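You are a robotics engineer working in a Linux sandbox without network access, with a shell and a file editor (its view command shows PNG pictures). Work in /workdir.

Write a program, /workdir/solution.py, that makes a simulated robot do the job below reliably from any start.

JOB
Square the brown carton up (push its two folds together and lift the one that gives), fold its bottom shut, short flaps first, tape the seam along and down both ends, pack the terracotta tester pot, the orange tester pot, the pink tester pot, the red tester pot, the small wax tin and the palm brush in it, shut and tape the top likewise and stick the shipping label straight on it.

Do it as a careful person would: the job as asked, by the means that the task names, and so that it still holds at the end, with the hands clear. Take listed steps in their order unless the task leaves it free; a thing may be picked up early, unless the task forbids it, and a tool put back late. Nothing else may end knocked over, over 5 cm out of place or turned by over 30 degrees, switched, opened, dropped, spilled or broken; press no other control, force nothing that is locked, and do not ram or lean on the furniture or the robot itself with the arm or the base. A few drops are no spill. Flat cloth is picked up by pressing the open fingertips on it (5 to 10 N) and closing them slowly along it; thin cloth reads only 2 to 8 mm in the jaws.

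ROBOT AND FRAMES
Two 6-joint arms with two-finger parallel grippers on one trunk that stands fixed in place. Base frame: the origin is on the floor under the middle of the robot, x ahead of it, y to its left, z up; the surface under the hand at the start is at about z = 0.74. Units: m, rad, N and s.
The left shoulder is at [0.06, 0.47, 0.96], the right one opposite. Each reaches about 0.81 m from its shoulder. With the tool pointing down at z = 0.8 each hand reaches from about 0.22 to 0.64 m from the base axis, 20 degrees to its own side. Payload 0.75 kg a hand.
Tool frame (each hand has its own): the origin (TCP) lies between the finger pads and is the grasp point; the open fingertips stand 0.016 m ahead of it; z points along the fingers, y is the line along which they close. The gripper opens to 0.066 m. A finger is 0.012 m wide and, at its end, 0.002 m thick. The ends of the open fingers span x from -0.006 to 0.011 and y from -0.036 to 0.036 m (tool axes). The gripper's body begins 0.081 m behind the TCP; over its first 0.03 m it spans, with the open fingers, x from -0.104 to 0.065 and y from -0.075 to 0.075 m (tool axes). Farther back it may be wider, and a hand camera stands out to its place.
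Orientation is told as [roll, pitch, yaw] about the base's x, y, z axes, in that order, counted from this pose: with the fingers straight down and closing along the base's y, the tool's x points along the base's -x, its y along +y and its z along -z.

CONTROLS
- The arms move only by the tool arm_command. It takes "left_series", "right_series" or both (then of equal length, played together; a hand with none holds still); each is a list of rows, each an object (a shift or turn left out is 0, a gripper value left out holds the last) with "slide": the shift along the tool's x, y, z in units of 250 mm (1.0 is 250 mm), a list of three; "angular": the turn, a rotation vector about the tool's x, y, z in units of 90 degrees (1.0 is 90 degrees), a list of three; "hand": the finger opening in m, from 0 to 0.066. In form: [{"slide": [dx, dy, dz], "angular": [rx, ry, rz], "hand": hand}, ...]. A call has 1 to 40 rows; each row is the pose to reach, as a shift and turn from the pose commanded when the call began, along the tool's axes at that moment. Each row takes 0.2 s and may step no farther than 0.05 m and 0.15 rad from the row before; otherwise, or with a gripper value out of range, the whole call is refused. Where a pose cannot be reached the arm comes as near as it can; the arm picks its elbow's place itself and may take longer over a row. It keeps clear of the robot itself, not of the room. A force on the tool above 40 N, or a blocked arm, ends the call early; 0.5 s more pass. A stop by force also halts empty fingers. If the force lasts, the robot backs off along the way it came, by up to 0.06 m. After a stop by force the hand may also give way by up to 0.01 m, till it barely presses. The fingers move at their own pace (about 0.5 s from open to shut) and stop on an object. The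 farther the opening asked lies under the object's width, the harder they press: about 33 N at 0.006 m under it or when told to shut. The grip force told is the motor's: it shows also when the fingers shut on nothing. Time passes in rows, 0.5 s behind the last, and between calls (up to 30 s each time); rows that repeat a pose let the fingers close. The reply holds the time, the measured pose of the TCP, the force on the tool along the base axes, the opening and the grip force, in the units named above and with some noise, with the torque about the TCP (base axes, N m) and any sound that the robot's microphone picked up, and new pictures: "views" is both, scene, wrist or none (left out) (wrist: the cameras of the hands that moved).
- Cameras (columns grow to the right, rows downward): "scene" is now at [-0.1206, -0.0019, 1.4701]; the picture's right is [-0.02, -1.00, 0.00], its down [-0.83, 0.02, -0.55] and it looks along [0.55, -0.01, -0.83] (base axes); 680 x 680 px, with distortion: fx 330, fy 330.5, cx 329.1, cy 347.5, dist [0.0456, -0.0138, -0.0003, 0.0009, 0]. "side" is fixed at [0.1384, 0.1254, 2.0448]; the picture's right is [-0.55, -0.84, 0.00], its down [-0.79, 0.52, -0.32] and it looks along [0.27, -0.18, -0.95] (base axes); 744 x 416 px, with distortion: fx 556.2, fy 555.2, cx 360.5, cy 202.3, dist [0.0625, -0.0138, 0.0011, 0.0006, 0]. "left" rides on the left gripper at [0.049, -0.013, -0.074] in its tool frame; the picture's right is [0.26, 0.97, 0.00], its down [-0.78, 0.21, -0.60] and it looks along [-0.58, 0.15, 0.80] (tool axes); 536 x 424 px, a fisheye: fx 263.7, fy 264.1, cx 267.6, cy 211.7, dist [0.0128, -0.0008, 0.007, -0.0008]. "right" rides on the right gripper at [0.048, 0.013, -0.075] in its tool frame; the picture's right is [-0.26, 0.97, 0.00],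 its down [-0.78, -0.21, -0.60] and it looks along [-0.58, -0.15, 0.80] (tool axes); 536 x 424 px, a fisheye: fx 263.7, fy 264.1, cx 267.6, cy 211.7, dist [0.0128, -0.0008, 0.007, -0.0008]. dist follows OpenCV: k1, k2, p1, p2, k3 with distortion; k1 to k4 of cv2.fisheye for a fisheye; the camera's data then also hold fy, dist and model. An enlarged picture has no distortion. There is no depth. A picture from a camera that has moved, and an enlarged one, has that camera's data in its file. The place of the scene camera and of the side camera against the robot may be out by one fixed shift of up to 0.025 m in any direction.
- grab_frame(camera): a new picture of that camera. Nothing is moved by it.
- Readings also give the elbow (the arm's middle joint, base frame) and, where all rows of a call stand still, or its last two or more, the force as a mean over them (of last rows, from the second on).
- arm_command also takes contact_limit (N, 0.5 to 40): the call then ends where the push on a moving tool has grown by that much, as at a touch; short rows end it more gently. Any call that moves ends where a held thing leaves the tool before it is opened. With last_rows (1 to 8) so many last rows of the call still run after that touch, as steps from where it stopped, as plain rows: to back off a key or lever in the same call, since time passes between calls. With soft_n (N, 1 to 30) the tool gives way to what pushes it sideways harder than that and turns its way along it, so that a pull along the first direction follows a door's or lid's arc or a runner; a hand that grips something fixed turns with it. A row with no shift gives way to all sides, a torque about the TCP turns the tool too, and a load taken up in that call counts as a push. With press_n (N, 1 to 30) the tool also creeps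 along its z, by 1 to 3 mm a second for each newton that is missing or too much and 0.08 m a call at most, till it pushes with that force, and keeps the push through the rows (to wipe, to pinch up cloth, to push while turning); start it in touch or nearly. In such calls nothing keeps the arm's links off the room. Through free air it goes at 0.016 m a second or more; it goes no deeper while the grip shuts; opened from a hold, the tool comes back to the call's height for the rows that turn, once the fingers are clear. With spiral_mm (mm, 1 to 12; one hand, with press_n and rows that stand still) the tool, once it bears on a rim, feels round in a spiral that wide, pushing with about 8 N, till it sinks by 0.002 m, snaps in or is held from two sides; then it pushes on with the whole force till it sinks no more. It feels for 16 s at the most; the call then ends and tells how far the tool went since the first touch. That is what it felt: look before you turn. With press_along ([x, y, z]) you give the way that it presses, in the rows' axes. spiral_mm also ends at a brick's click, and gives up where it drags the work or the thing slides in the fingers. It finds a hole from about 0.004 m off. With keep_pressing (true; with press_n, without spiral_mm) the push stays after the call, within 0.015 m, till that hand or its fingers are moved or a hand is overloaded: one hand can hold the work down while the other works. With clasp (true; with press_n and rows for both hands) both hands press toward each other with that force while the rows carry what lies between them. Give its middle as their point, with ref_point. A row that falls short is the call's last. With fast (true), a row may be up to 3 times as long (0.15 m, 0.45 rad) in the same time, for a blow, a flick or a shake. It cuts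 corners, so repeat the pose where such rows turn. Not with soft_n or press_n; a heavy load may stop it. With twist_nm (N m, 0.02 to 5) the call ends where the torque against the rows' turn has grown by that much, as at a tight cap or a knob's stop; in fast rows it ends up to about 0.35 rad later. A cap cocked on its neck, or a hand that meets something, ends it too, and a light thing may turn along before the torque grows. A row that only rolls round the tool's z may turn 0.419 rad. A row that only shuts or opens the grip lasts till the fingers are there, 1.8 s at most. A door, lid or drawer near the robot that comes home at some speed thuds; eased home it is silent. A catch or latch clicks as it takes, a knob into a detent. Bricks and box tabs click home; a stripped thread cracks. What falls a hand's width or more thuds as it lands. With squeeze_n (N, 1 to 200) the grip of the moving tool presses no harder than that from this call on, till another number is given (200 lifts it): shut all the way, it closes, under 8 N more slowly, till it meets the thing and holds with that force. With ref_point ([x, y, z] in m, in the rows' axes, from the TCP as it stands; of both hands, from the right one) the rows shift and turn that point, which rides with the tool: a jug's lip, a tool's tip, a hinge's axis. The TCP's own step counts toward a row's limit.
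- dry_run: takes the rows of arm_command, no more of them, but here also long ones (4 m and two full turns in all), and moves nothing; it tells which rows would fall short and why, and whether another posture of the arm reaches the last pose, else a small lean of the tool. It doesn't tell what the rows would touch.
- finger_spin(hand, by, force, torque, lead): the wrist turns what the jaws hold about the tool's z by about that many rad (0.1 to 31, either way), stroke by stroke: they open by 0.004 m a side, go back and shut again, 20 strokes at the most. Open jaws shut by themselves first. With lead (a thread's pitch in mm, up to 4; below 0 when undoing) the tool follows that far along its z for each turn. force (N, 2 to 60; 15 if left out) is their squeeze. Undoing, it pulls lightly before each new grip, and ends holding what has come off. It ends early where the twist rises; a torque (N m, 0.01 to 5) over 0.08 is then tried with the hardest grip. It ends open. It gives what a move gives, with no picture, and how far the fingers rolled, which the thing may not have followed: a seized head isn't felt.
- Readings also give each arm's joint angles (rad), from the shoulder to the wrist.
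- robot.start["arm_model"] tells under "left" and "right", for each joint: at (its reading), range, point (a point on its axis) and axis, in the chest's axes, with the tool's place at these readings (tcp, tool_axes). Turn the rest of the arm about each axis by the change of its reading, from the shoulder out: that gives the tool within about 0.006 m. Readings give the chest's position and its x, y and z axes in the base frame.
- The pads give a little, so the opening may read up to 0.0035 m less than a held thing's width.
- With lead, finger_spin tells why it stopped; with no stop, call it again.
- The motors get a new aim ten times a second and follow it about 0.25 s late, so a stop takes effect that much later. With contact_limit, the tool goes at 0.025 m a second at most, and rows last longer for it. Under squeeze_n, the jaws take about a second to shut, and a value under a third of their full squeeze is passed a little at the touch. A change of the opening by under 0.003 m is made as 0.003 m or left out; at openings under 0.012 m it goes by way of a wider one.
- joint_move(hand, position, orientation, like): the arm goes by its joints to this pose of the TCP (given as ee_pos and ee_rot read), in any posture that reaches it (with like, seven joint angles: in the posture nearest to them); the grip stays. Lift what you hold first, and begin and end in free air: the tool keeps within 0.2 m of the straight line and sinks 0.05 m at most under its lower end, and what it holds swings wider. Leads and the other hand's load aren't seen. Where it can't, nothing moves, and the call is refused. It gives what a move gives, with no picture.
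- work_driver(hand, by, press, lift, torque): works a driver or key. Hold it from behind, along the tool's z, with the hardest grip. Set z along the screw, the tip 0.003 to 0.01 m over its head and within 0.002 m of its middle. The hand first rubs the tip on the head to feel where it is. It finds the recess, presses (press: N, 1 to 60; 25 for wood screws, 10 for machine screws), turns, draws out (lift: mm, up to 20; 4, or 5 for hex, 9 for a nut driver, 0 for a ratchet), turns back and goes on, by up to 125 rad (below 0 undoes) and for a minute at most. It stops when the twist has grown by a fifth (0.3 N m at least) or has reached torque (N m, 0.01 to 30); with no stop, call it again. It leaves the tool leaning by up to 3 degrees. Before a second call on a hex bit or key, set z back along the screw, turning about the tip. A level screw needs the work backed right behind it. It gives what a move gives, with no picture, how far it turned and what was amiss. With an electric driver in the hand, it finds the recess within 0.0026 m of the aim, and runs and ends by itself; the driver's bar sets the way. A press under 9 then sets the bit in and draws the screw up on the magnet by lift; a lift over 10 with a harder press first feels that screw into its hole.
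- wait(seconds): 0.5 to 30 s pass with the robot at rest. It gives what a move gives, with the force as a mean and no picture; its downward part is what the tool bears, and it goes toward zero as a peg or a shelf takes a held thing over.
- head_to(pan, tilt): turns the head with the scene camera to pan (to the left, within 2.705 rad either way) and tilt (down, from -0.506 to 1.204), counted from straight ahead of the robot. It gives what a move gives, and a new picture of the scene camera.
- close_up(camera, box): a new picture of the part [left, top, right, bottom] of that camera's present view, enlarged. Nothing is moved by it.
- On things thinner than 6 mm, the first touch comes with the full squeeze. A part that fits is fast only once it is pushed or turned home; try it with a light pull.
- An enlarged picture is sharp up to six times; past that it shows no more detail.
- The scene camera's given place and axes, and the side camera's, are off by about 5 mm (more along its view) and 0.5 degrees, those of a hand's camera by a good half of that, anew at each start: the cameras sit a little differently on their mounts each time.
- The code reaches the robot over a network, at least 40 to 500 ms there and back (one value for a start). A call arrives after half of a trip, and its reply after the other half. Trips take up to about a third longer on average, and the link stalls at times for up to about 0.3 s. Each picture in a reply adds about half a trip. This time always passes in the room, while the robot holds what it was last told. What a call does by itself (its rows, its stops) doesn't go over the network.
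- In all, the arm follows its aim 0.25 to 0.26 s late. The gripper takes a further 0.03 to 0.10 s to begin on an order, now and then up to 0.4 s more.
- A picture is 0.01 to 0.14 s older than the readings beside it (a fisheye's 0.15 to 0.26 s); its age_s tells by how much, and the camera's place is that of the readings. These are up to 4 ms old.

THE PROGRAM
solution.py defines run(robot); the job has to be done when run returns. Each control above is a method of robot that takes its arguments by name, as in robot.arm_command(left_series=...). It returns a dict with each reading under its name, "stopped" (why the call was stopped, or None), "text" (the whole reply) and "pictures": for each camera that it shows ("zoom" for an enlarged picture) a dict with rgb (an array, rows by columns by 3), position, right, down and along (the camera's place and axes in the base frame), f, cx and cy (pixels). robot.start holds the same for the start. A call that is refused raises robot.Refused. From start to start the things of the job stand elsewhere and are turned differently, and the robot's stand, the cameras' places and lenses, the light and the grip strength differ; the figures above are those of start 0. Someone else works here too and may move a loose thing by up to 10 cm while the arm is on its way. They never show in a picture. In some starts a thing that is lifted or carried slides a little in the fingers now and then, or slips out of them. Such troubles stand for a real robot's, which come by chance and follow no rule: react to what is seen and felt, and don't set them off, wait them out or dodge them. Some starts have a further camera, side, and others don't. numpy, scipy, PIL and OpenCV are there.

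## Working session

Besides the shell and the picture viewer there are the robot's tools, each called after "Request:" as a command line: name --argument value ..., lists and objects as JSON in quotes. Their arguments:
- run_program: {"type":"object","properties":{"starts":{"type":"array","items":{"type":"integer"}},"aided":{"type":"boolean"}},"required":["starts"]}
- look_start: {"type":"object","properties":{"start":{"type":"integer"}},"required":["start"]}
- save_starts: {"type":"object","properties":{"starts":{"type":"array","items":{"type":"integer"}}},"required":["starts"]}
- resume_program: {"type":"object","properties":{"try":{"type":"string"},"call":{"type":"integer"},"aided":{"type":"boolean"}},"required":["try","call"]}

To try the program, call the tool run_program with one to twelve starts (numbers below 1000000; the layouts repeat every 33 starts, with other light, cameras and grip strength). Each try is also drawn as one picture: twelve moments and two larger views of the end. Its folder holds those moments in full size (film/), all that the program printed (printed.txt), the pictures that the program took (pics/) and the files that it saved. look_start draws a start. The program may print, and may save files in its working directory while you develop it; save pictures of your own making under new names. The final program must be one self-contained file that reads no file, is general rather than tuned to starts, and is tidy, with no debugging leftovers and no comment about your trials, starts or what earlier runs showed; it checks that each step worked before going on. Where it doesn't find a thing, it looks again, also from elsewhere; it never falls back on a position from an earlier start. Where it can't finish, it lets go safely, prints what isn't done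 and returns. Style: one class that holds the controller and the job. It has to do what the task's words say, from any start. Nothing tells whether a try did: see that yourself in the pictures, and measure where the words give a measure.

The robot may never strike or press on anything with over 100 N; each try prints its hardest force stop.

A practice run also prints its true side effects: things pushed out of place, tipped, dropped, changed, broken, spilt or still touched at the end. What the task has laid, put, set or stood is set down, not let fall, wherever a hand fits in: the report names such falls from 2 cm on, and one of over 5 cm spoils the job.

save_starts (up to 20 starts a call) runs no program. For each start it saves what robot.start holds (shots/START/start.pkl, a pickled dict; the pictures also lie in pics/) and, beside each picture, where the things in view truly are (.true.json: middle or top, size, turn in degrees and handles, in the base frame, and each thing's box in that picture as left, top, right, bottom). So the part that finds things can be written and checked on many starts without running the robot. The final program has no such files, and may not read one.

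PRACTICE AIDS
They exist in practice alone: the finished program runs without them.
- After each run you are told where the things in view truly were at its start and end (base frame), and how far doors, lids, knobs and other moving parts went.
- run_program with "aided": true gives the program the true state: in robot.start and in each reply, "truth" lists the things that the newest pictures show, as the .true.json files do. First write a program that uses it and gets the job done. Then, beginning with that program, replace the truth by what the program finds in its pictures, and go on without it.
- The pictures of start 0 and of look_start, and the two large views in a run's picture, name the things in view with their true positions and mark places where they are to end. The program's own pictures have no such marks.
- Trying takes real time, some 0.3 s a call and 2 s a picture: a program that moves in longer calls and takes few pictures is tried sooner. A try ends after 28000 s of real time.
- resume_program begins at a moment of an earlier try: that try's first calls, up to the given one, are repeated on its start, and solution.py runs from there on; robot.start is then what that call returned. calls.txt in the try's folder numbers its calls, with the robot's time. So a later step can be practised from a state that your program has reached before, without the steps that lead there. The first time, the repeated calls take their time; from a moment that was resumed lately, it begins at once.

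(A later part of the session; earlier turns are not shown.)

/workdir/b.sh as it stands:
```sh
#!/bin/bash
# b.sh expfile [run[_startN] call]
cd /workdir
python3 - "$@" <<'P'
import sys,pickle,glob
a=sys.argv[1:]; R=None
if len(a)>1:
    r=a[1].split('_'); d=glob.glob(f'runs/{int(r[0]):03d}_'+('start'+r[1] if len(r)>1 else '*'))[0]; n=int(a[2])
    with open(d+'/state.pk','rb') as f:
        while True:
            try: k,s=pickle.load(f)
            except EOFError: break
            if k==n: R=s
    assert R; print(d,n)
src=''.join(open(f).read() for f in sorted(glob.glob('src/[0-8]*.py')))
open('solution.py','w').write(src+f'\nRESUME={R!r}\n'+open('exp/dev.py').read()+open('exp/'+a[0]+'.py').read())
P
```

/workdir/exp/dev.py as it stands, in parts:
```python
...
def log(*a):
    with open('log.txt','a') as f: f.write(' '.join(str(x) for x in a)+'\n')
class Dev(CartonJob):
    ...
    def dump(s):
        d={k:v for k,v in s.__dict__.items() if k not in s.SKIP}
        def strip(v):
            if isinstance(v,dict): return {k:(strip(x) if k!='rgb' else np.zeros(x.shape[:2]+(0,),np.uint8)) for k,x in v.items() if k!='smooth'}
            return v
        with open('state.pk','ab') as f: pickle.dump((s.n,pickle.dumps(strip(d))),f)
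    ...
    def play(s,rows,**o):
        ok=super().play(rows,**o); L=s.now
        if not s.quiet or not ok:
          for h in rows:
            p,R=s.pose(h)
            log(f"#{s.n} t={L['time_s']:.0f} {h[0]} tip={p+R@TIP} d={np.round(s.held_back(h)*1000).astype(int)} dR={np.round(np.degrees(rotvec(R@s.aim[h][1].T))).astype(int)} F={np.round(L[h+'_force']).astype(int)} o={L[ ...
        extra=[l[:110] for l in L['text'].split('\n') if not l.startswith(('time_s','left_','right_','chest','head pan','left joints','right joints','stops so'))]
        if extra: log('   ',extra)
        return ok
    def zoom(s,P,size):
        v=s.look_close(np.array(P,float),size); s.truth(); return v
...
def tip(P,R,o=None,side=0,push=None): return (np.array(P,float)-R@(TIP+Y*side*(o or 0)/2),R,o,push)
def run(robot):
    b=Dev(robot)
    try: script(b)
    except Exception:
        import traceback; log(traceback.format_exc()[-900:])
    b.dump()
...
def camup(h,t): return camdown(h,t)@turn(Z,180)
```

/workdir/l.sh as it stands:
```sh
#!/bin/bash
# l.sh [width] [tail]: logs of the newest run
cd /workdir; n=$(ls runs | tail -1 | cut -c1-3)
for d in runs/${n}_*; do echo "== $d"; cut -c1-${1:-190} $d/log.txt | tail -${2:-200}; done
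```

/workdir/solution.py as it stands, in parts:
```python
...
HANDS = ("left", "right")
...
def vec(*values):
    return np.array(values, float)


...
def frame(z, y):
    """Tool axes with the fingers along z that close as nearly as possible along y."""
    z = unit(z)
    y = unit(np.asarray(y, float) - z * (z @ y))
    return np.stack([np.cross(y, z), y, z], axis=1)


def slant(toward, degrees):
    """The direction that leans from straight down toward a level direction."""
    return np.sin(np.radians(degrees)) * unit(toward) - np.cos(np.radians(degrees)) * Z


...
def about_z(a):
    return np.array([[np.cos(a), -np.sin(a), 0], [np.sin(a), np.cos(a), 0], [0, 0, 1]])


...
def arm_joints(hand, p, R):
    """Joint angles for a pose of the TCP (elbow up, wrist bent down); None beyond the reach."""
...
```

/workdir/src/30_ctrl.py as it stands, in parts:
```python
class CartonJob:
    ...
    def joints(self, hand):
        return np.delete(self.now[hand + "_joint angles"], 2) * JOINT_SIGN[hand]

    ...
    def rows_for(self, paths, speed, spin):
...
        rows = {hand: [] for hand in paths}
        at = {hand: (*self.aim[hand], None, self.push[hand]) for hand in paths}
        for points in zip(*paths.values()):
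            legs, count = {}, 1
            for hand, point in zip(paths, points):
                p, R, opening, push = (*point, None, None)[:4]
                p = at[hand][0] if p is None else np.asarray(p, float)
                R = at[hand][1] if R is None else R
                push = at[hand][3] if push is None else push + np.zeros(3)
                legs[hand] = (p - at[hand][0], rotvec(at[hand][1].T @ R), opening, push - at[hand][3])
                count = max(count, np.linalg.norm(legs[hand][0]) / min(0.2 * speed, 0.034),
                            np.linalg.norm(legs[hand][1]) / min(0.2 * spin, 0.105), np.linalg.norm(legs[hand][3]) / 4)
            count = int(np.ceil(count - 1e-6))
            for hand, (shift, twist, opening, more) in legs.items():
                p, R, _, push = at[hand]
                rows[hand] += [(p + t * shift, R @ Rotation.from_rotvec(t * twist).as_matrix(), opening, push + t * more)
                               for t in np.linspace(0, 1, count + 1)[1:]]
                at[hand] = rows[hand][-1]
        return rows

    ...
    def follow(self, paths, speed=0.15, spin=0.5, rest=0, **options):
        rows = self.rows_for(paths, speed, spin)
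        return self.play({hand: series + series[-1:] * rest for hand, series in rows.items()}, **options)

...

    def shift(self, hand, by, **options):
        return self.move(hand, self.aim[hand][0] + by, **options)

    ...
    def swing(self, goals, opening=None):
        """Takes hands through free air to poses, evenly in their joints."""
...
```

Request:
resume_program --try "017_start22" --call 33 --aided true

```text
start 22: the program ran to its end; ended at 117 s after 10 calls; force stops 0; side effects: kit carton back is still touched; picture: runs/018_start22/film.png
truly, at the start (base frame, m): brown carton middle [0.48, -0.005, 0.742], turned -90.0 degrees; terracotta tester pot middle [0.656, 0.117, 0.766], turned 44.0 degrees; brown carton inside top [0.435, -0.005, 0.823], turned -90.0 degrees; orange tester pot middle [0.316, 0.181, 0.766], turned 121.0 degrees; pink tester pot middle [0.449, 0.139, 0.766], turned -119.0 degrees; red tester pot middle [0.467, 0.268, 0.766], turned -69.0 degrees; small wax tin middle [0.548, 0.328, 0.754], turned -126.0 degrees; palm brush middle [0.35, 0.31, 0.771], turned 65.0 degrees; shipping label middle [0.64, 0.225, 0.815], turned -90.0 degrees; brown carton left bottom flap middle [0.393, 0.025, 0.748], turned to 0.0 degrees (shut 90.0, open 0.0); brown carton front bottom flap middle [0.389, -0.005, 0.742], turned to 0.0 degrees (shut 90.0, open 0.0); brown carton left wall middle [0.48, 0.025, 0.748], turned to 2.0 degrees (shut 90.0, open 0.0); brown carton back bottom flap middle [0.389, -0.165, 0.751], turned to 0.0 degrees (shut 90.0, open 0.0); brown carton back wall middle [0.48, -0.165, 0.751], turned to 178.0 degrees (shut 90.0, open 0.0); brown carton left top flap middle [0.567,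 0.025, 0.748], turned to 0.0 degrees (shut 90.0, open 0.0); brown carton front top flap middle [0.571, -0.005, 0.742], turned to 0.0 degrees (shut 90.0, open 0.0)
truly, at the end (base frame, m): brown carton middle [0.488, -0.007, 0.742], turned -93.0 degrees; terracotta tester pot middle [0.656, 0.117, 0.766], turned 44.0 degrees; brown carton inside top [0.443, -0.004, 0.823], turned -93.0 degrees; orange tester pot middle [0.316, 0.181, 0.766], turned 121.0 degrees; pink tester pot middle [0.449, 0.139, 0.766], turned -119.0 degrees; red tester pot middle [0.467, 0.268, 0.766], turned -69.0 degrees; small wax tin middle [0.548, 0.328, 0.754], turned -126.0 degrees; palm brush middle [0.35, 0.31, 0.771], turned 65.0 degrees; shipping label middle [0.64, 0.225, 0.815], turned -90.0 degrees; brown carton back wall middle [0.479, -0.167, 0.751], turned to 178.0 degrees (shut 90.0, open 0.0); brown carton left bottom flap middle [0.402, 0.028, 0.748], turned to 0.3 degrees (shut 90.0, open 0.0); brown carton front bottom flap middle [0.397, -0.002, 0.742], turned to 0.0 degrees (shut 90.0, open 0.0); brown carton back bottom flap middle [0.388, -0.162, 0.751], turned to 0.0 degrees (shut 90.0, open 0.0); brown carton back top flap middle [0.57, -0.172, 0.751], turned to 0.0 degrees (shut 90.0, open 0.0); brown carton left wall middle [0.489, 0.023, 0.748], turned to 2.0 degrees (shut 90.0, open 0.0); brown carton right bottom flap middle [0.39, -0.192, 0.745], turned to -0.0 degrees (shut 90.0, open 0.0)
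truly, parts that move: brown carton left bottom flap turns from 90 (shut) to 0 (open) degrees: 0 at the start, 0 to 0.3 on the way, 0.3 at the end; brown carton front bottom flap turns from 90 (shut) to 0 (open) degrees: 0 at the start, 0 to 0 on the way, 0 at the end; brown carton left wall turns from 90 (shut) to 0 (open) degrees: 2 at the start, 2 to 2 on the way, 2 at the end; brown carton back bottom flap turns from 90 (shut) to 0 (open) degrees: 0 at the start, 0 to 0 on the way, 0 at the end; brown carton back wall turns from 90 (shut) to 0 (open) degrees: 178 at the start, 178 to 178 on the way, 178 at the end; brown carton left top flap turns from 90 (shut) to 0 (open) degrees: 0 at the start, 0 to 0 on the way, 0 at the end; brown carton front top flap turns from 90 (shut) to 0 (open) degrees: 0 at the start, 0 to 0 on the way, 0 at the end; brown carton back top flap turns from 90 (shut) to 0 (open) degrees: 0 at the start, 0 to 0 on the way, 0 at the end
```

```bash
cd /workdir && ./l.sh; python3 tools/m.py last -k zoom -c 4 -s 400
```

```text
== runs/018_start22
#34 t=107 l tip=[ 0.332 -0.027  0.82 ] d=[-2 -2  0] dR=[0 0 0] F=[-3  9  2] o=0.0 g=24
#34 t=107 r tip=[ 0.476 -0.095  0.839] d=[-2  1 -1] dR=[0 0 0] F=[-9 -7  1] o=0.0 g=24
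#35 t=109 l tip=[ 0.332 -0.026  0.748] d=[-2 -1  0] dR=[0 0 0] F=[-2  9  3] o=0.0 g=24
#35 t=109 r tip=[ 0.477 -0.096  0.755] d=[-2  1  2] dR=[0 0 0] F=[-3 -3  6] o=0.0 g=24
#36 t=110 r tip=[ 0.476 -0.096  0.755] d=[-2  1  4] dR=[-1 -1  2] F=[-5 -4 20] o=0.0 g=24
#37 t=112 l tip=[ 0.391 -0.008  0.754] d=[39 17  6] dR=[ 1 -3  1] F=[-2  9  3] o=0.0 g=24
  @38 brown carton [0.488, -0.007, 0.742] y-93.0 t0 | Bb=0 Bt=0 Bw=178 Fb=0 Lb=0 Lw=2 Rb=-0
#39 t=114 l tip=[ 0.4   -0.008  0.789] d=[39 18  8] dR=[ 1 -3  1] F=[ 0  0 -4] o=0.0 g=24
  @40 brown carton [0.488, -0.007, 0.742] y-93.0 t0 | Bb=0 Bt=0 Bw=178 Fb=0 Lb=0 Lw=2 Rb=-0
#41 t=116 l tip=[ 0.426 -0.007  0.82 ] d=[38 19  8] dR=[ 1 -4  1] F=[ 0  0 -5] o=0.0 g=24
  @42 brown carton [0.488, -0.007, 0.742] y-93.0 t0 | Bb=0 Bt=0 Bw=178 Fb=0 Lb=0 Lw=2 Rb=-0
 ~~~~~~~~~~~^^^^^^^^^^^^^^^^^^^^^^^^^^^^^^^^^^^^^^^^^^^^
  File "solution.py", line 449, in follow
    return self.play({hand: series + series[-1:] * rest for hand, series in rows.items()}, **options)
           ~~~~~~~~~^^^^^^^^^^^^^^^^^^^^^^^^^^^^^^^^^^^^^^^^^^^^^^^^^^^^^^^^^^^^^^^^^^^^^^^^^^^^^^^^^
  File "solution.py", line 565, in play
    ok=super().play(rows,**o); L=s.now
  File "solution.py", line 435, in play
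    reply = self.call("arm_command", **series, **options)
  File "solution.py", line 561, in call
    r=super().call(name,**a); s.n+=1
  File "solution.py", line 353, in call
    reply = getattr(self.robot, name)(**arguments)
    return self._answer()
           ~~~~~~~~~~~~^^
Refused: row 1 steps farther than a row can; nothing moved

runs/018_start22 3
```

View /workdir/tmp/m.png

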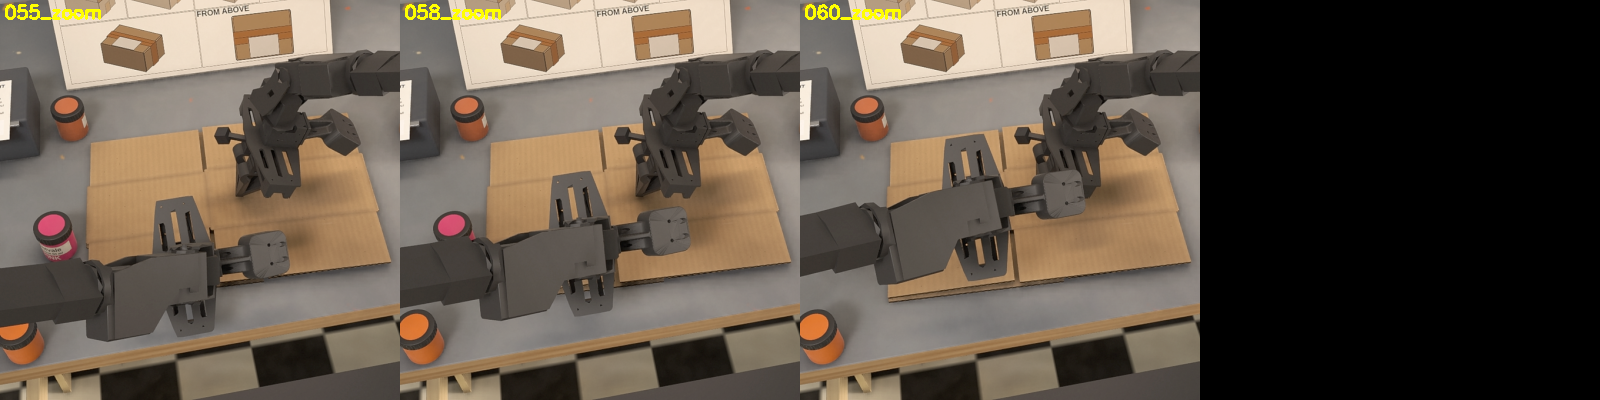

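```bash
cd /workdir && python3 - <<'E'
s=open('exp/dev.py').read()
s=s.replace("        if not s.quiet or not ok:\n","""        if ok:
            with open('joints.pk','ab') as f:
                for h in HANDS: pickle.dump((h,h in rows,arm_joints(h,*s.sent[h]),s.joints(h),s.way[h],L[h+'_force'],L[h+'_moment'],s.push[h]),f)
        if not s.quiet or not ok:
""")
s=s.replace("log(traceback.format_exc()[-900:])","log('\\n'.join(l for l in traceback.format_exc().split('\\n') if 'solution.py' in l or l[:1].isalpha())[-600:])")
open('exp/dev.py','w').write(s)
s=open('src/30_ctrl.py').read()
s=s.replace('''            count = int(np.ceil(count - 1e-6))''','''            count = int(np.ceil(count - 1e-6))''').replace("np.linalg.norm(legs[hand][3]) / 4)","np.linalg.norm(legs[hand][3]) / 2)")
open('src/30_ctrl.py','w').write(s)
E
cat > exp/e15.py <<'E'
def script(b):
    e=about_z(b.flat[2])[:,0]; n=np.cross(e,Z); L=vec(*b.flat[:2],0.74)-0.19*e
    b.L,b.e,b.nn=L,e,n
    at=lambda d,w,z:L+d*e+w*n+z*Z
    RH=camup(-58,15); RR=frame(slant(-n,45),Z); o=0.03
    tipR=lambda d,w,z,R=RR:tip(at(d,w,z),R,o,-1)
    b.swing({'left':tip(at(.11,-.01,.08),RH)[:2],'right':tipR(.205,.145,.08)[:2]},o)
    b.follow({'left':[tip(at(.11,-.01,.012),RH,0.06)],'right':[tipR(.205,.142,.005)]},speed=0.08)
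    b.move('left',*tip(at(.11,-.01,.009),RH,push=-12*Z))
    C=at(.17,.03,.05)
    b.follow({'right':[tipR(.205,.122,.005)]},speed=0.04)
    b.zoom(C,0.5)
    for a0,a1 in((0,25),(25,55)):
        b.follow({'right':[tipR(.205,.051+.068*np.cos(a),.005+.068*np.sin(a),frame(slant(-n,45+np.degrees(a)*0.3),Z)) for a in np.radians(np.linspace(a0,a1,5)[1:])]},speed=0.05)
        b.zoom(C,0.5)
    b.shift('right',0.04*n); b.zoom(C,0.5)
E
./b.sh e15 17 33
```

```text
runs/017_start22 33
```

Request:
resume_program --try "017_start22" --call 33 --aided true

```text
start 22: the program ran to its end; ended at 126 s after 12 calls; force stops 0; side effects: kit carton left is still touched; picture: runs/019_start22/film.png
truly, at the start (base frame, m): brown carton middle [0.48, -0.005, 0.742], turned -90.0 degrees; terracotta tester pot middle [0.656, 0.117, 0.766], turned 44.0 degrees; brown carton inside top [0.435, -0.005, 0.823], turned -90.0 degrees; orange tester pot middle [0.316, 0.181, 0.766], turned 121.0 degrees; pink tester pot middle [0.449, 0.139, 0.766], turned -119.0 degrees; red tester pot middle [0.467, 0.268, 0.766], turned -69.0 degrees; small wax tin middle [0.548, 0.328, 0.754], turned -126.0 degrees; palm brush middle [0.35, 0.31, 0.771], turned 65.0 degrees; shipping label middle [0.64, 0.225, 0.815], turned -90.0 degrees; brown carton left bottom flap middle [0.393, 0.025, 0.748], turned to 0.0 degrees (shut 90.0, open 0.0); brown carton front bottom flap middle [0.389, -0.005, 0.742], turned to 0.0 degrees (shut 90.0, open 0.0); brown carton left wall middle [0.48, 0.025, 0.748], turned to 2.0 degrees (shut 90.0, open 0.0); brown carton back bottom flap middle [0.389, -0.165, 0.751], turned to 0.0 degrees (shut 90.0, open 0.0); brown carton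 back wall middle [0.48, -0.165, 0.751], turned to 178.0 degrees (shut 90.0, open 0.0); brown carton left top flap middle [0.567, 0.025, 0.748], turned to 0.0 degrees (shut 90.0, open 0.0); brown carton front top flap middle [0.571, -0.005, 0.742], turned to 0.0 degrees (shut 90.0, open 0.0)
truly, at the end (base frame, m): brown carton middle [0.48, -0.005, 0.742], turned -90.0 degrees; terracotta tester pot middle [0.656, 0.117, 0.766], turned 44.0 degrees; brown carton inside top [0.436, -0.005, 0.823], turned -90.0 degrees; orange tester pot middle [0.316, 0.181, 0.766], turned 121.0 degrees; pink tester pot middle [0.449, 0.139, 0.766], turned -119.0 degrees; red tester pot middle [0.467, 0.268, 0.766], turned -69.0 degrees; small wax tin middle [0.548, 0.328, 0.754], turned -126.0 degrees; palm brush middle [0.35, 0.31, 0.771], turned 65.0 degrees; shipping label middle [0.64, 0.225, 0.815], turned -90.0 degrees; brown carton left wall middle [0.48, 0.025, 0.748], turned to 2.0 degrees (shut 90.0, open 0.0); brown carton left top flap middle [0.568, 0.025, 0.748], turned to 0.0 degrees (shut 90.0, open 0.0); brown carton front top flap middle [0.572, -0.005, 0.742], turned to 0.0 degrees (shut 90.0, open 0.0); brown carton left bottom flap middle [0.393, 0.025, 0.748], turned to 0.0 degrees (shut 90.0, open 0.0); brown carton front bottom flap middle [0.389, -0.005, 0.742], turned to 0.0 degrees (shut 90.0, open 0.0); brown carton back bottom flap middle [0.391, -0.165, 0.762], turned to -14.7 degrees (shut 90.0, open 0.0); brown carton right bottom flap middle [0.393, -0.195, 0.745], turned to -0.0 degrees (shut 90.0, open 0.0)
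truly, parts that move: brown carton left bottom flap turns from 90 (shut) to 0 (open) degrees: 0 at the start, 0 to 0 on the way, 0 at the end; brown carton front bottom flap turns from 90 (shut) to 0 (open) degrees: 0 at the start, 0 to 0 on the way, 0 at the end; brown carton left wall turns from 90 (shut) to 0 (open) degrees: 2 at the start, 2 to 2 on the way, 2 at the end; brown carton back bottom flap turns from 90 (shut) to 0 (open) degrees: 0 at the start, -38.4 to 0 on the way, -14.7 at the end; brown carton back wall turns from 90 (shut) to 0 (open) degrees: 178 at the start, 178 to 178 on the way, 178 at the end; brown carton left top flap turns from 90 (shut) to 0 (open) degrees: 0 at the start, 0 to 0 on the way, 0 at the end; brown carton front top flap turns from 90 (shut) to 0 (open) degrees: 0 at the start, 0 to 0 on the way, 0 at the end; brown carton right bottom flap turns from 90 (shut) to 0 (open) degrees: -0 at the start, -0 to -0 on the way, -0 at the end
```

```bash
cd /workdir && ./l.sh; python3 tools/m.py last -k zoom -c 4 -s 400
```

```text
== runs/019_start22
#35 t=116 l tip=[ 0.489 -0.006  0.819] d=[ 0  0 -1] dR=[0 0 0] F=[-9 11  1] o=30.0 g=0
#35 t=116 r tip=[ 0.344 -0.1    0.831] d=[0 1 0] dR=[0 0 0] F=[-2 -6  2] o=30.0 g=0
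#36 t=118 l tip=[ 0.488 -0.006  0.752] d=[-1  1  0] dR=[0 0 0] F=[0 0 2] o=60.0 g=0
#36 t=118 r tip=[ 0.347 -0.1    0.755] d=[ 0  1 -1] dR=[0 0 0] F=[-2 -4  4] o=30.0 g=0
#37 t=120 l tip=[ 0.488 -0.006  0.75 ] d=[-1  1  1] dR=[0 0 0] F=[-5  5 18] o=59.8 g=0
#38 t=121 r tip=[ 0.364 -0.099  0.756] d=[-3  2  0] dR=[0 0 0] F=[-6 -8  5] o=30.0 g=0
  @39 brown carton [0.48, -0.005, 0.742] y-90.0 t0 | Bb=-0 Fb=-0 Ft=0 Lb=0 Lt=0 Lw=2 Rb=-0
#40 t=123 r tip=[ 0.368 -0.098  0.778] d=[-7  3 -8] dR=[-1  1  1] F=[  2  10 -12] o=30.7 g=2
  @41 brown carton [0.48, -0.005, 0.742] y-90.0 t0 | Bb=-16 Fb=0 Ft=0 Lb=0 Lt=0 Lw=2 Rb=-0
#42 t=124 r tip=[ 0.383 -0.096  0.805] d=[-13   4  -9] dR=[-1  1  1] F=[-9 -7  2] o=30.7 g=2
  @43 brown carton [0.48, -0.005, 0.742] y-90.0 t0 | Bb=-38 Fb=0 Ft=0 Lb=0 Lt=0 Lw=2 Rb=-0
#44 t=126 r tip=[ 0.355 -0.098  0.813] d=[0 3 0] dR=[0 0 1] F=[ 3  7 -7] o=30.0 g=0
  @45 brown carton [0.48, -0.005, 0.742] y-90.0 t0 | Bb=-15 Fb=0 Ft=0 Lb=0 Lt=0 Lw=2 Rb=-0
runs/019_start22 4
```

View /workdir/tmp/m.png

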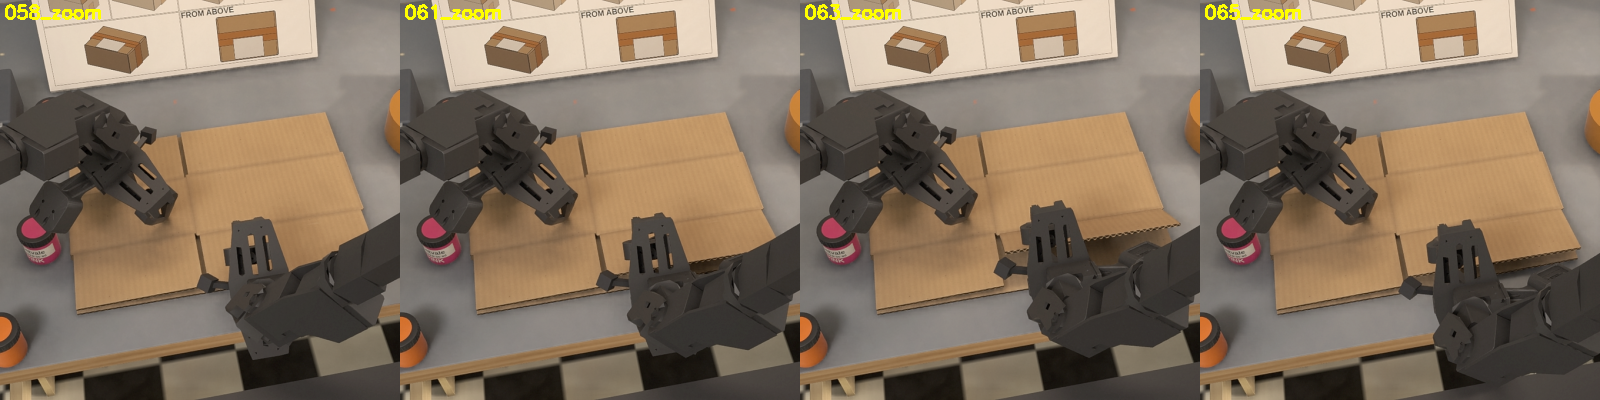

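```bash
cd /workdir; ls; ls src exp tools; wc -l src/*.py
```

```text
b.sh
exp
l.sh
pics
runs
shots
solution.py
src
start0
tmp
tools
exp:
base.py
dev.py
e1.py
e10.py
e11.py
e12.py
e13.py
e14.py
e15.py
e2.py
e3.py
e4.py
e5.py
e6.py
e7.py
e8.py
e9.py

src:
10_geom.py
20_see.py
30_ctrl.py
40_look.py

tools:
cal2.py
cam.py
gfit.py
kin.py
lay.py
lib.py
m.py
mont.py
pnp.py
tipfit.py
truth.py
v.py
  131 src/10_geom.py
  204 src/20_see.py
  138 src/30_ctrl.py
   65 src/40_look.py
  538 total
```

```bash
cd /workdir; cat src/10_geom.py src/30_ctrl.py
```

```text
"""Makes up a flat carton, tapes it, packs it and labels it with two arms."""
import itertools

import cv2
import numpy as np
from scipy.optimize import least_squares
from scipy.spatial.transform import Rotation

X, Y, Z = np.eye(3)
HANDS = ("left", "right")
TOOL_DOWN = np.diag([-1.0, 1.0, -1.0])

# The arm: shoulder places, link lengths, joint ranges and joint stiffness (N m / rad).
SHOULDER = {"left": np.array([0.06, 0.47, 0.96]), "right": np.array([0.06, -0.47, 0.96])}
UPPER_ARM = np.array([0.0595, 0.0, 0.3])
FOREARM, WRIST_TO_TCP = 0.3, 0.1998
JOINT_RANGE = np.array([[-3.054, 3.054], [-1.815, 1.221], [0.2, 3.106],
                        [-3.054, 3.054], [0.12, 2.199], [-3.054, 3.054]])
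JOINT_STIFFNESS = np.array([43.0, 265.0, 227.0, 10.4, 37.0, 10.4])
TIP = np.array([0.0045, 0.0, 0.016])
OPEN = 0.066
JOINT_SIGN = {"left": np.array([-1, 1, 1, -1, 1, -1]), "right": np.ones(6)}
FINGER_END = np.array([[0.0149, 0.043, -0.009], [0.009, 0.035, 0.016], [0.009, 0.0328, 0.016],
                       [-0.0002, 0.0328, 0.016], [-0.0051, 0.033, -0.009]])
HAND_CAMERA = np.array([0.049, 0.0, -0.074])
PARKED = {"left": (np.array([0.3, 0.42, 1.0]), TOOL_DOWN), "right": (np.array([0.28, -0.52, 1.0]), TOOL_DOWN)}
HEAD_PAN, HEAD_TILT = -0.2, 0.9

# The table and the carton.
TABLE = 0.74
LENGTH, WIDTH, HEIGHT, FLAP, CARD, SLOT = 0.22, 0.16, 0.102, 0.08, 0.0034, 0.0074
FLAT_TOP = 0.0122


def vec(*values):
    return np.array(values, float)


def unit(v):
    return np.asarray(v, float) / np.linalg.norm(v)


def turn(axis, degrees):
    return Rotation.from_rotvec(unit(axis) * np.radians(degrees)).as_matrix()


def rotvec(R):
    return Rotation.from_matrix(R).as_rotvec()


def heading(degrees):
    return vec(np.cos(np.radians(degrees)), np.sin(np.radians(degrees)), 0.0)


def bearing(v):
    return np.degrees(np.arctan2(v[1], v[0]))


def wrap(degrees, period=360.0):
    return (degrees + period / 2) % period - period / 2


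def frame(z, y):
    """Tool axes with the fingers along z that close as nearly as possible along y."""
    z = unit(z)
    y = unit(np.asarray(y, float) - z * (z @ y))
    return np.stack([np.cross(y, z), y, z], axis=1)


def slant(toward, degrees):
    """The direction that leans from straight down toward a level direction."""
    return np.sin(np.radians(degrees)) * unit(toward) - np.cos(np.radians(degrees)) * Z


def about_y(a):
    return np.array([[np.cos(a), 0, np.sin(a)], [0, 1, 0], [-np.sin(a), 0, np.cos(a)]])


def about_z(a):
    return np.array([[np.cos(a), -np.sin(a), 0], [np.sin(a), np.cos(a), 0], [0, 0, 1]])


def arm_chain(hand, q):
    """Pose of the TCP, and a point on and the direction of each joint's axis."""
    upper = about_z(q[0]) @ about_y(q[1])
    fore = upper @ about_y(q[2])
    rolled = fore @ about_z(q[3])
    R = rolled @ about_y(q[4]) @ about_z(q[5])
    elbow = SHOULDER[hand] + upper @ UPPER_ARM
    wrist = elbow + FOREARM * fore[:, 2]
    points = np.array([SHOULDER[hand], SHOULDER[hand], elbow, wrist, wrist, wrist])
    axes = np.array([Z, upper[:, 1], upper[:, 1], fore[:, 2], rolled[:, 1], R[:, 2]])
    return wrist + WRIST_TO_TCP * R[:, 2], R, points, axes


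def arm_joints(hand, p, R):
    """Joint angles for a pose of the TCP (elbow up, wrist bent down); None beyond the reach."""
    w = p - WRIST_TO_TCP * R[:, 2] - SHOULDER[hand]
    upper, lean = np.linalg.norm(UPPER_ARM), np.arctan2(UPPER_ARM[0], UPPER_ARM[2])
    cosine = (w @ w - upper ** 2 - FOREARM ** 2) / (2 * upper * FOREARM)
    if abs(cosine) > 1:
        return None
    bend = np.arccos(cosine)
    waist = np.arctan2(w[1], w[0])
    rise = np.arctan2(np.hypot(w[0], w[1]), w[2]) - np.arctan2(FOREARM * np.sin(bend), upper + FOREARM * cosine)
    M = (about_z(waist) @ about_y(rise + bend)).T @ R
    return vec(waist, rise - lean, bend + lean, np.arctan2(M[1, 2], M[0, 2]),
               np.arccos(np.clip(M[2, 2], -1, 1)), np.arctan2(M[2, 1], -M[2, 0]))


def joint_margin(hand, p, R):
    """How far (rad) the joints stay from their ends at a pose; negative where it can't be reached."""
    q = arm_joints(hand, p, R)
    if q is None:
        return -1.0
    return min(np.min(q - JOINT_RANGE[:, 0]), np.min(JOINT_RANGE[:, 1] - q), q[2] - 0.45)


def joint_lag(hand, q, way, force, torque):
    """How far the soft joints rest from their command: sag, a load on the tool, and friction against their way."""
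    p, R, points, axes = arm_chain(hand, q)

    def lever(point, pull=-Z):
        return np.einsum("ij,ij->i", np.cross(point - points, pull), axes)

    tool, wrist, elbow = lever(p), lever(points[3]), lever(points[2])
    g1, g2 = tool[1] + (wrist[1] + elbow[1]) / 2, tool[2] + wrist[2] / 2
    sag = vec(0, 22 * g1 + 0.7, 21 * g2, 85 * tool[3], 15 * tool[4] + 0.7, 0) / 1000
    friction = vec(5, 10.7 * abs(g1) + 3.1, 7 * abs(g2) + 4.7, 2.3, 3.3, 4.7) / 1000
    extra = (lever(p + R @ TIP, force) + axes @ torque) / JOINT_STIFFNESS
    return sag + extra - way * friction

class CartonJob:
    """The controller of the two arms and the steps of the job."""

    def __init__(self, robot):
        self.robot = robot
        self.now = robot.start
        self.offsets = {hand: np.zeros(6) for hand in HANDS}
        self.mounts = {camera: np.zeros(6) for camera in HANDS + ("scene",)}
        self.aim = {hand: self.pose(hand) for hand in HANDS}
        self.sent = dict(self.aim)
        self.way = {hand: np.zeros(6) for hand in HANDS}
        self.push = {hand: np.zeros(3) for hand in HANDS}

    # ------------------------------------------------------------------ moving

    def call(self, name, **arguments):
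        reply = getattr(self.robot, name)(**arguments)
        if "left_ee_pos" in reply:
            self.now = reply
        return reply

    def take_hold(self):
        """Commands each hand to where it is, so that the commanded pose is known."""
        for hand in HANDS:
            self.aim[hand], self.sent[hand] = self.pose(hand), self.read_pose(hand)
            self.call("joint_move", hand=hand, position=list(self.now[hand + "_ee_pos"]),
                      orientation=list(self.now[hand + "_ee_rot"]))

    def joints(self, hand):
        return np.delete(self.now[hand + "_joint angles"], 2) * JOINT_SIGN[hand]

    def read_pose(self, hand):
        angles = self.now[hand + "_ee_rot"]
        return vec(*self.now[hand + "_ee_pos"]), Rotation.from_euler("xyz", angles).as_matrix() @ TOOL_DOWN

    def pose(self, hand):
        """Where the TCP truly is."""
        (p, R), (twist, shift) = self.read_pose(hand), misplacement(hand, self.joints(hand), self.offsets[hand])
        return twist @ p + shift, twist @ R

    def opening(self, hand):
        return self.now[hand + "_opening"]

    def held_back(self, hand, point=TIP):
        """How far a point of the tool rests from where it was sent."""
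        (p, R), (aim_p, aim_R) = self.pose(hand), self.aim[hand]
        return p + R @ point - aim_p - aim_R @ point

    def rows_for(self, paths, speed, spin):
        """Cuts the hands' waypoints (place, axes, opening, push; None keeps) into rows that are played together."""
        rows = {hand: [] for hand in paths}
        at = {hand: (*self.aim[hand], None, self.push[hand]) for hand in paths}
        for points in zip(*paths.values()):
            legs, count = {}, 1
            for hand, point in zip(paths, points):
                p, R, opening, push = (*point, None, None)[:4]
                p = at[hand][0] if p is None else np.asarray(p, float)
                R = at[hand][1] if R is None else R
                push = at[hand][3] if push is None else push + np.zeros(3)
                legs[hand] = (p - at[hand][0], rotvec(at[hand][1].T @ R), opening, push - at[hand][3])
                count = max(count, np.linalg.norm(legs[hand][0]) / min(0.2 * speed, 0.034),
                            np.linalg.norm(legs[hand][1]) / min(0.2 * spin, 0.105), np.linalg.norm(legs[hand][3]) / 2)
            count = int(np.ceil(count - 1e-6))
            for hand, (shift, twist, opening, more) in legs.items():
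                p, R, _, push = at[hand]
                rows[hand] += [(p + t * shift, R @ Rotation.from_rotvec(t * twist).as_matrix(), opening, push + t * more)
                               for t in np.linspace(0, 1, count + 1)[1:]]
                at[hand] = rows[hand][-1]
        return rows

    def led_rows(self, hand, rows):
        """The poses to command so that the lagging joints arrive at the rows."""
        q, way, led = arm_joints(hand, *self.aim[hand]), self.way[hand], []
        for p, R, _, push in rows:
            nxt = arm_joints(hand, p, R)
            if joint_margin(hand, p, R) < 0.01 or np.abs(nxt - q)[[3, 5]].max() > 1.5:
                raise RuntimeError(f"the {hand} hand can't reach {np.round(p, 3)}")
            way, q = np.clip(way + (nxt - q) / 0.002, -1, 1), nxt
            ask = q - self.offsets[hand] - joint_lag(hand, q, way, -push, np.zeros(3))
            led.append((*arm_chain(hand, ask)[:2], way))
        return led

    def play(self, rows, **options):
        """Sends the rows; False where the robot stopped short."""
        led = {hand: self.led_rows(hand, rows[hand]) for hand in rows}
        total, first = len(next(iter(rows.values()))), 0
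        while first < total:
            last = min(total, first + 40)
            for hand in rows:
                turned = [np.linalg.norm(rotvec(self.sent[hand][1].T @ R)) for _, R, _ in led[hand][first:last]]
                last = min([last] + [first + k for k, angle in enumerate(turned) if angle > 2.8])
            series = {}
            for hand in rows:
                p0, R0 = self.sent[hand]
                series[hand + "_series"] = [
                    {"slide": (R0.T @ (p - p0) / 0.25).tolist(), "angular": (rotvec(R0.T @ R) / (np.pi / 2)).tolist(),
                     **({} if row[2] is None else {"hand": float(row[2])})}
                    for (p, R, _), row in zip(led[hand][first:last], rows[hand][first:last])]
            reply = self.call("arm_command", **series, **options)
            if reply["stopped"] or "out of reach" in reply["text"]:
                for hand in rows:
                    self.aim[hand], self.sent[hand] = self.pose(hand), self.read_pose(hand)
                    self.way[hand], self.push[hand] = np.zeros(6), np.zeros(3)
                return False
            for hand in rows:
                self.aim[hand], self.push[hand] = rows[hand][last - 1][:2], rows[hand][last - 1][3]
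                self.sent[hand], self.way[hand] = led[hand][last - 1][:2], led[hand][last - 1][2]
            first = last
        return True

    def follow(self, paths, speed=0.15, spin=0.5, rest=0, **options):
        rows = self.rows_for(paths, speed, spin)
        return self.play({hand: series + series[-1:] * rest for hand, series in rows.items()}, **options)

    def move(self, hand, p=None, R=None, opening=None, push=None, **options):
        return self.follow({hand: [(p, R, opening, push)]}, **options)

    def shift(self, hand, by, **options):
        return self.move(hand, self.aim[hand][0] + by, **options)

    def grip(self, hand, opening, **options):
        return self.move(hand, opening=opening, rest=2, **options)

    def swing(self, goals, opening=None):
        """Takes hands through free air to poses, evenly in their joints."""
        ends = {hand: (arm_joints(hand, *self.aim[hand]), arm_joints(hand, *goal)) for hand, goal in goals.items()}
        if any(b is None for _, b in ends.values()):
            raise RuntimeError("a pose is out of reach")
        count = max(1, int(np.ceil(max(np.abs(b - a).max() for a, b in ends.values()) / 0.08)))
        paths = {}
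        for hand, (a, b) in ends.items():
            paths[hand] = []
            for t in np.linspace(0, 1, count + 1)[1:]:
                p, R = arm_chain(hand, a + t * (b - a))[:2]
                p[2] = max(p[2], self.aim[hand][0][2] + t * (goals[hand][0][2] - self.aim[hand][0][2]))
                paths[hand].append((p if joint_margin(hand, p, R) > 0.01 else arm_chain(hand, a + t * (b - a))[0], R, opening))
        return self.follow(paths, speed=0.2, spin=0.6)
```

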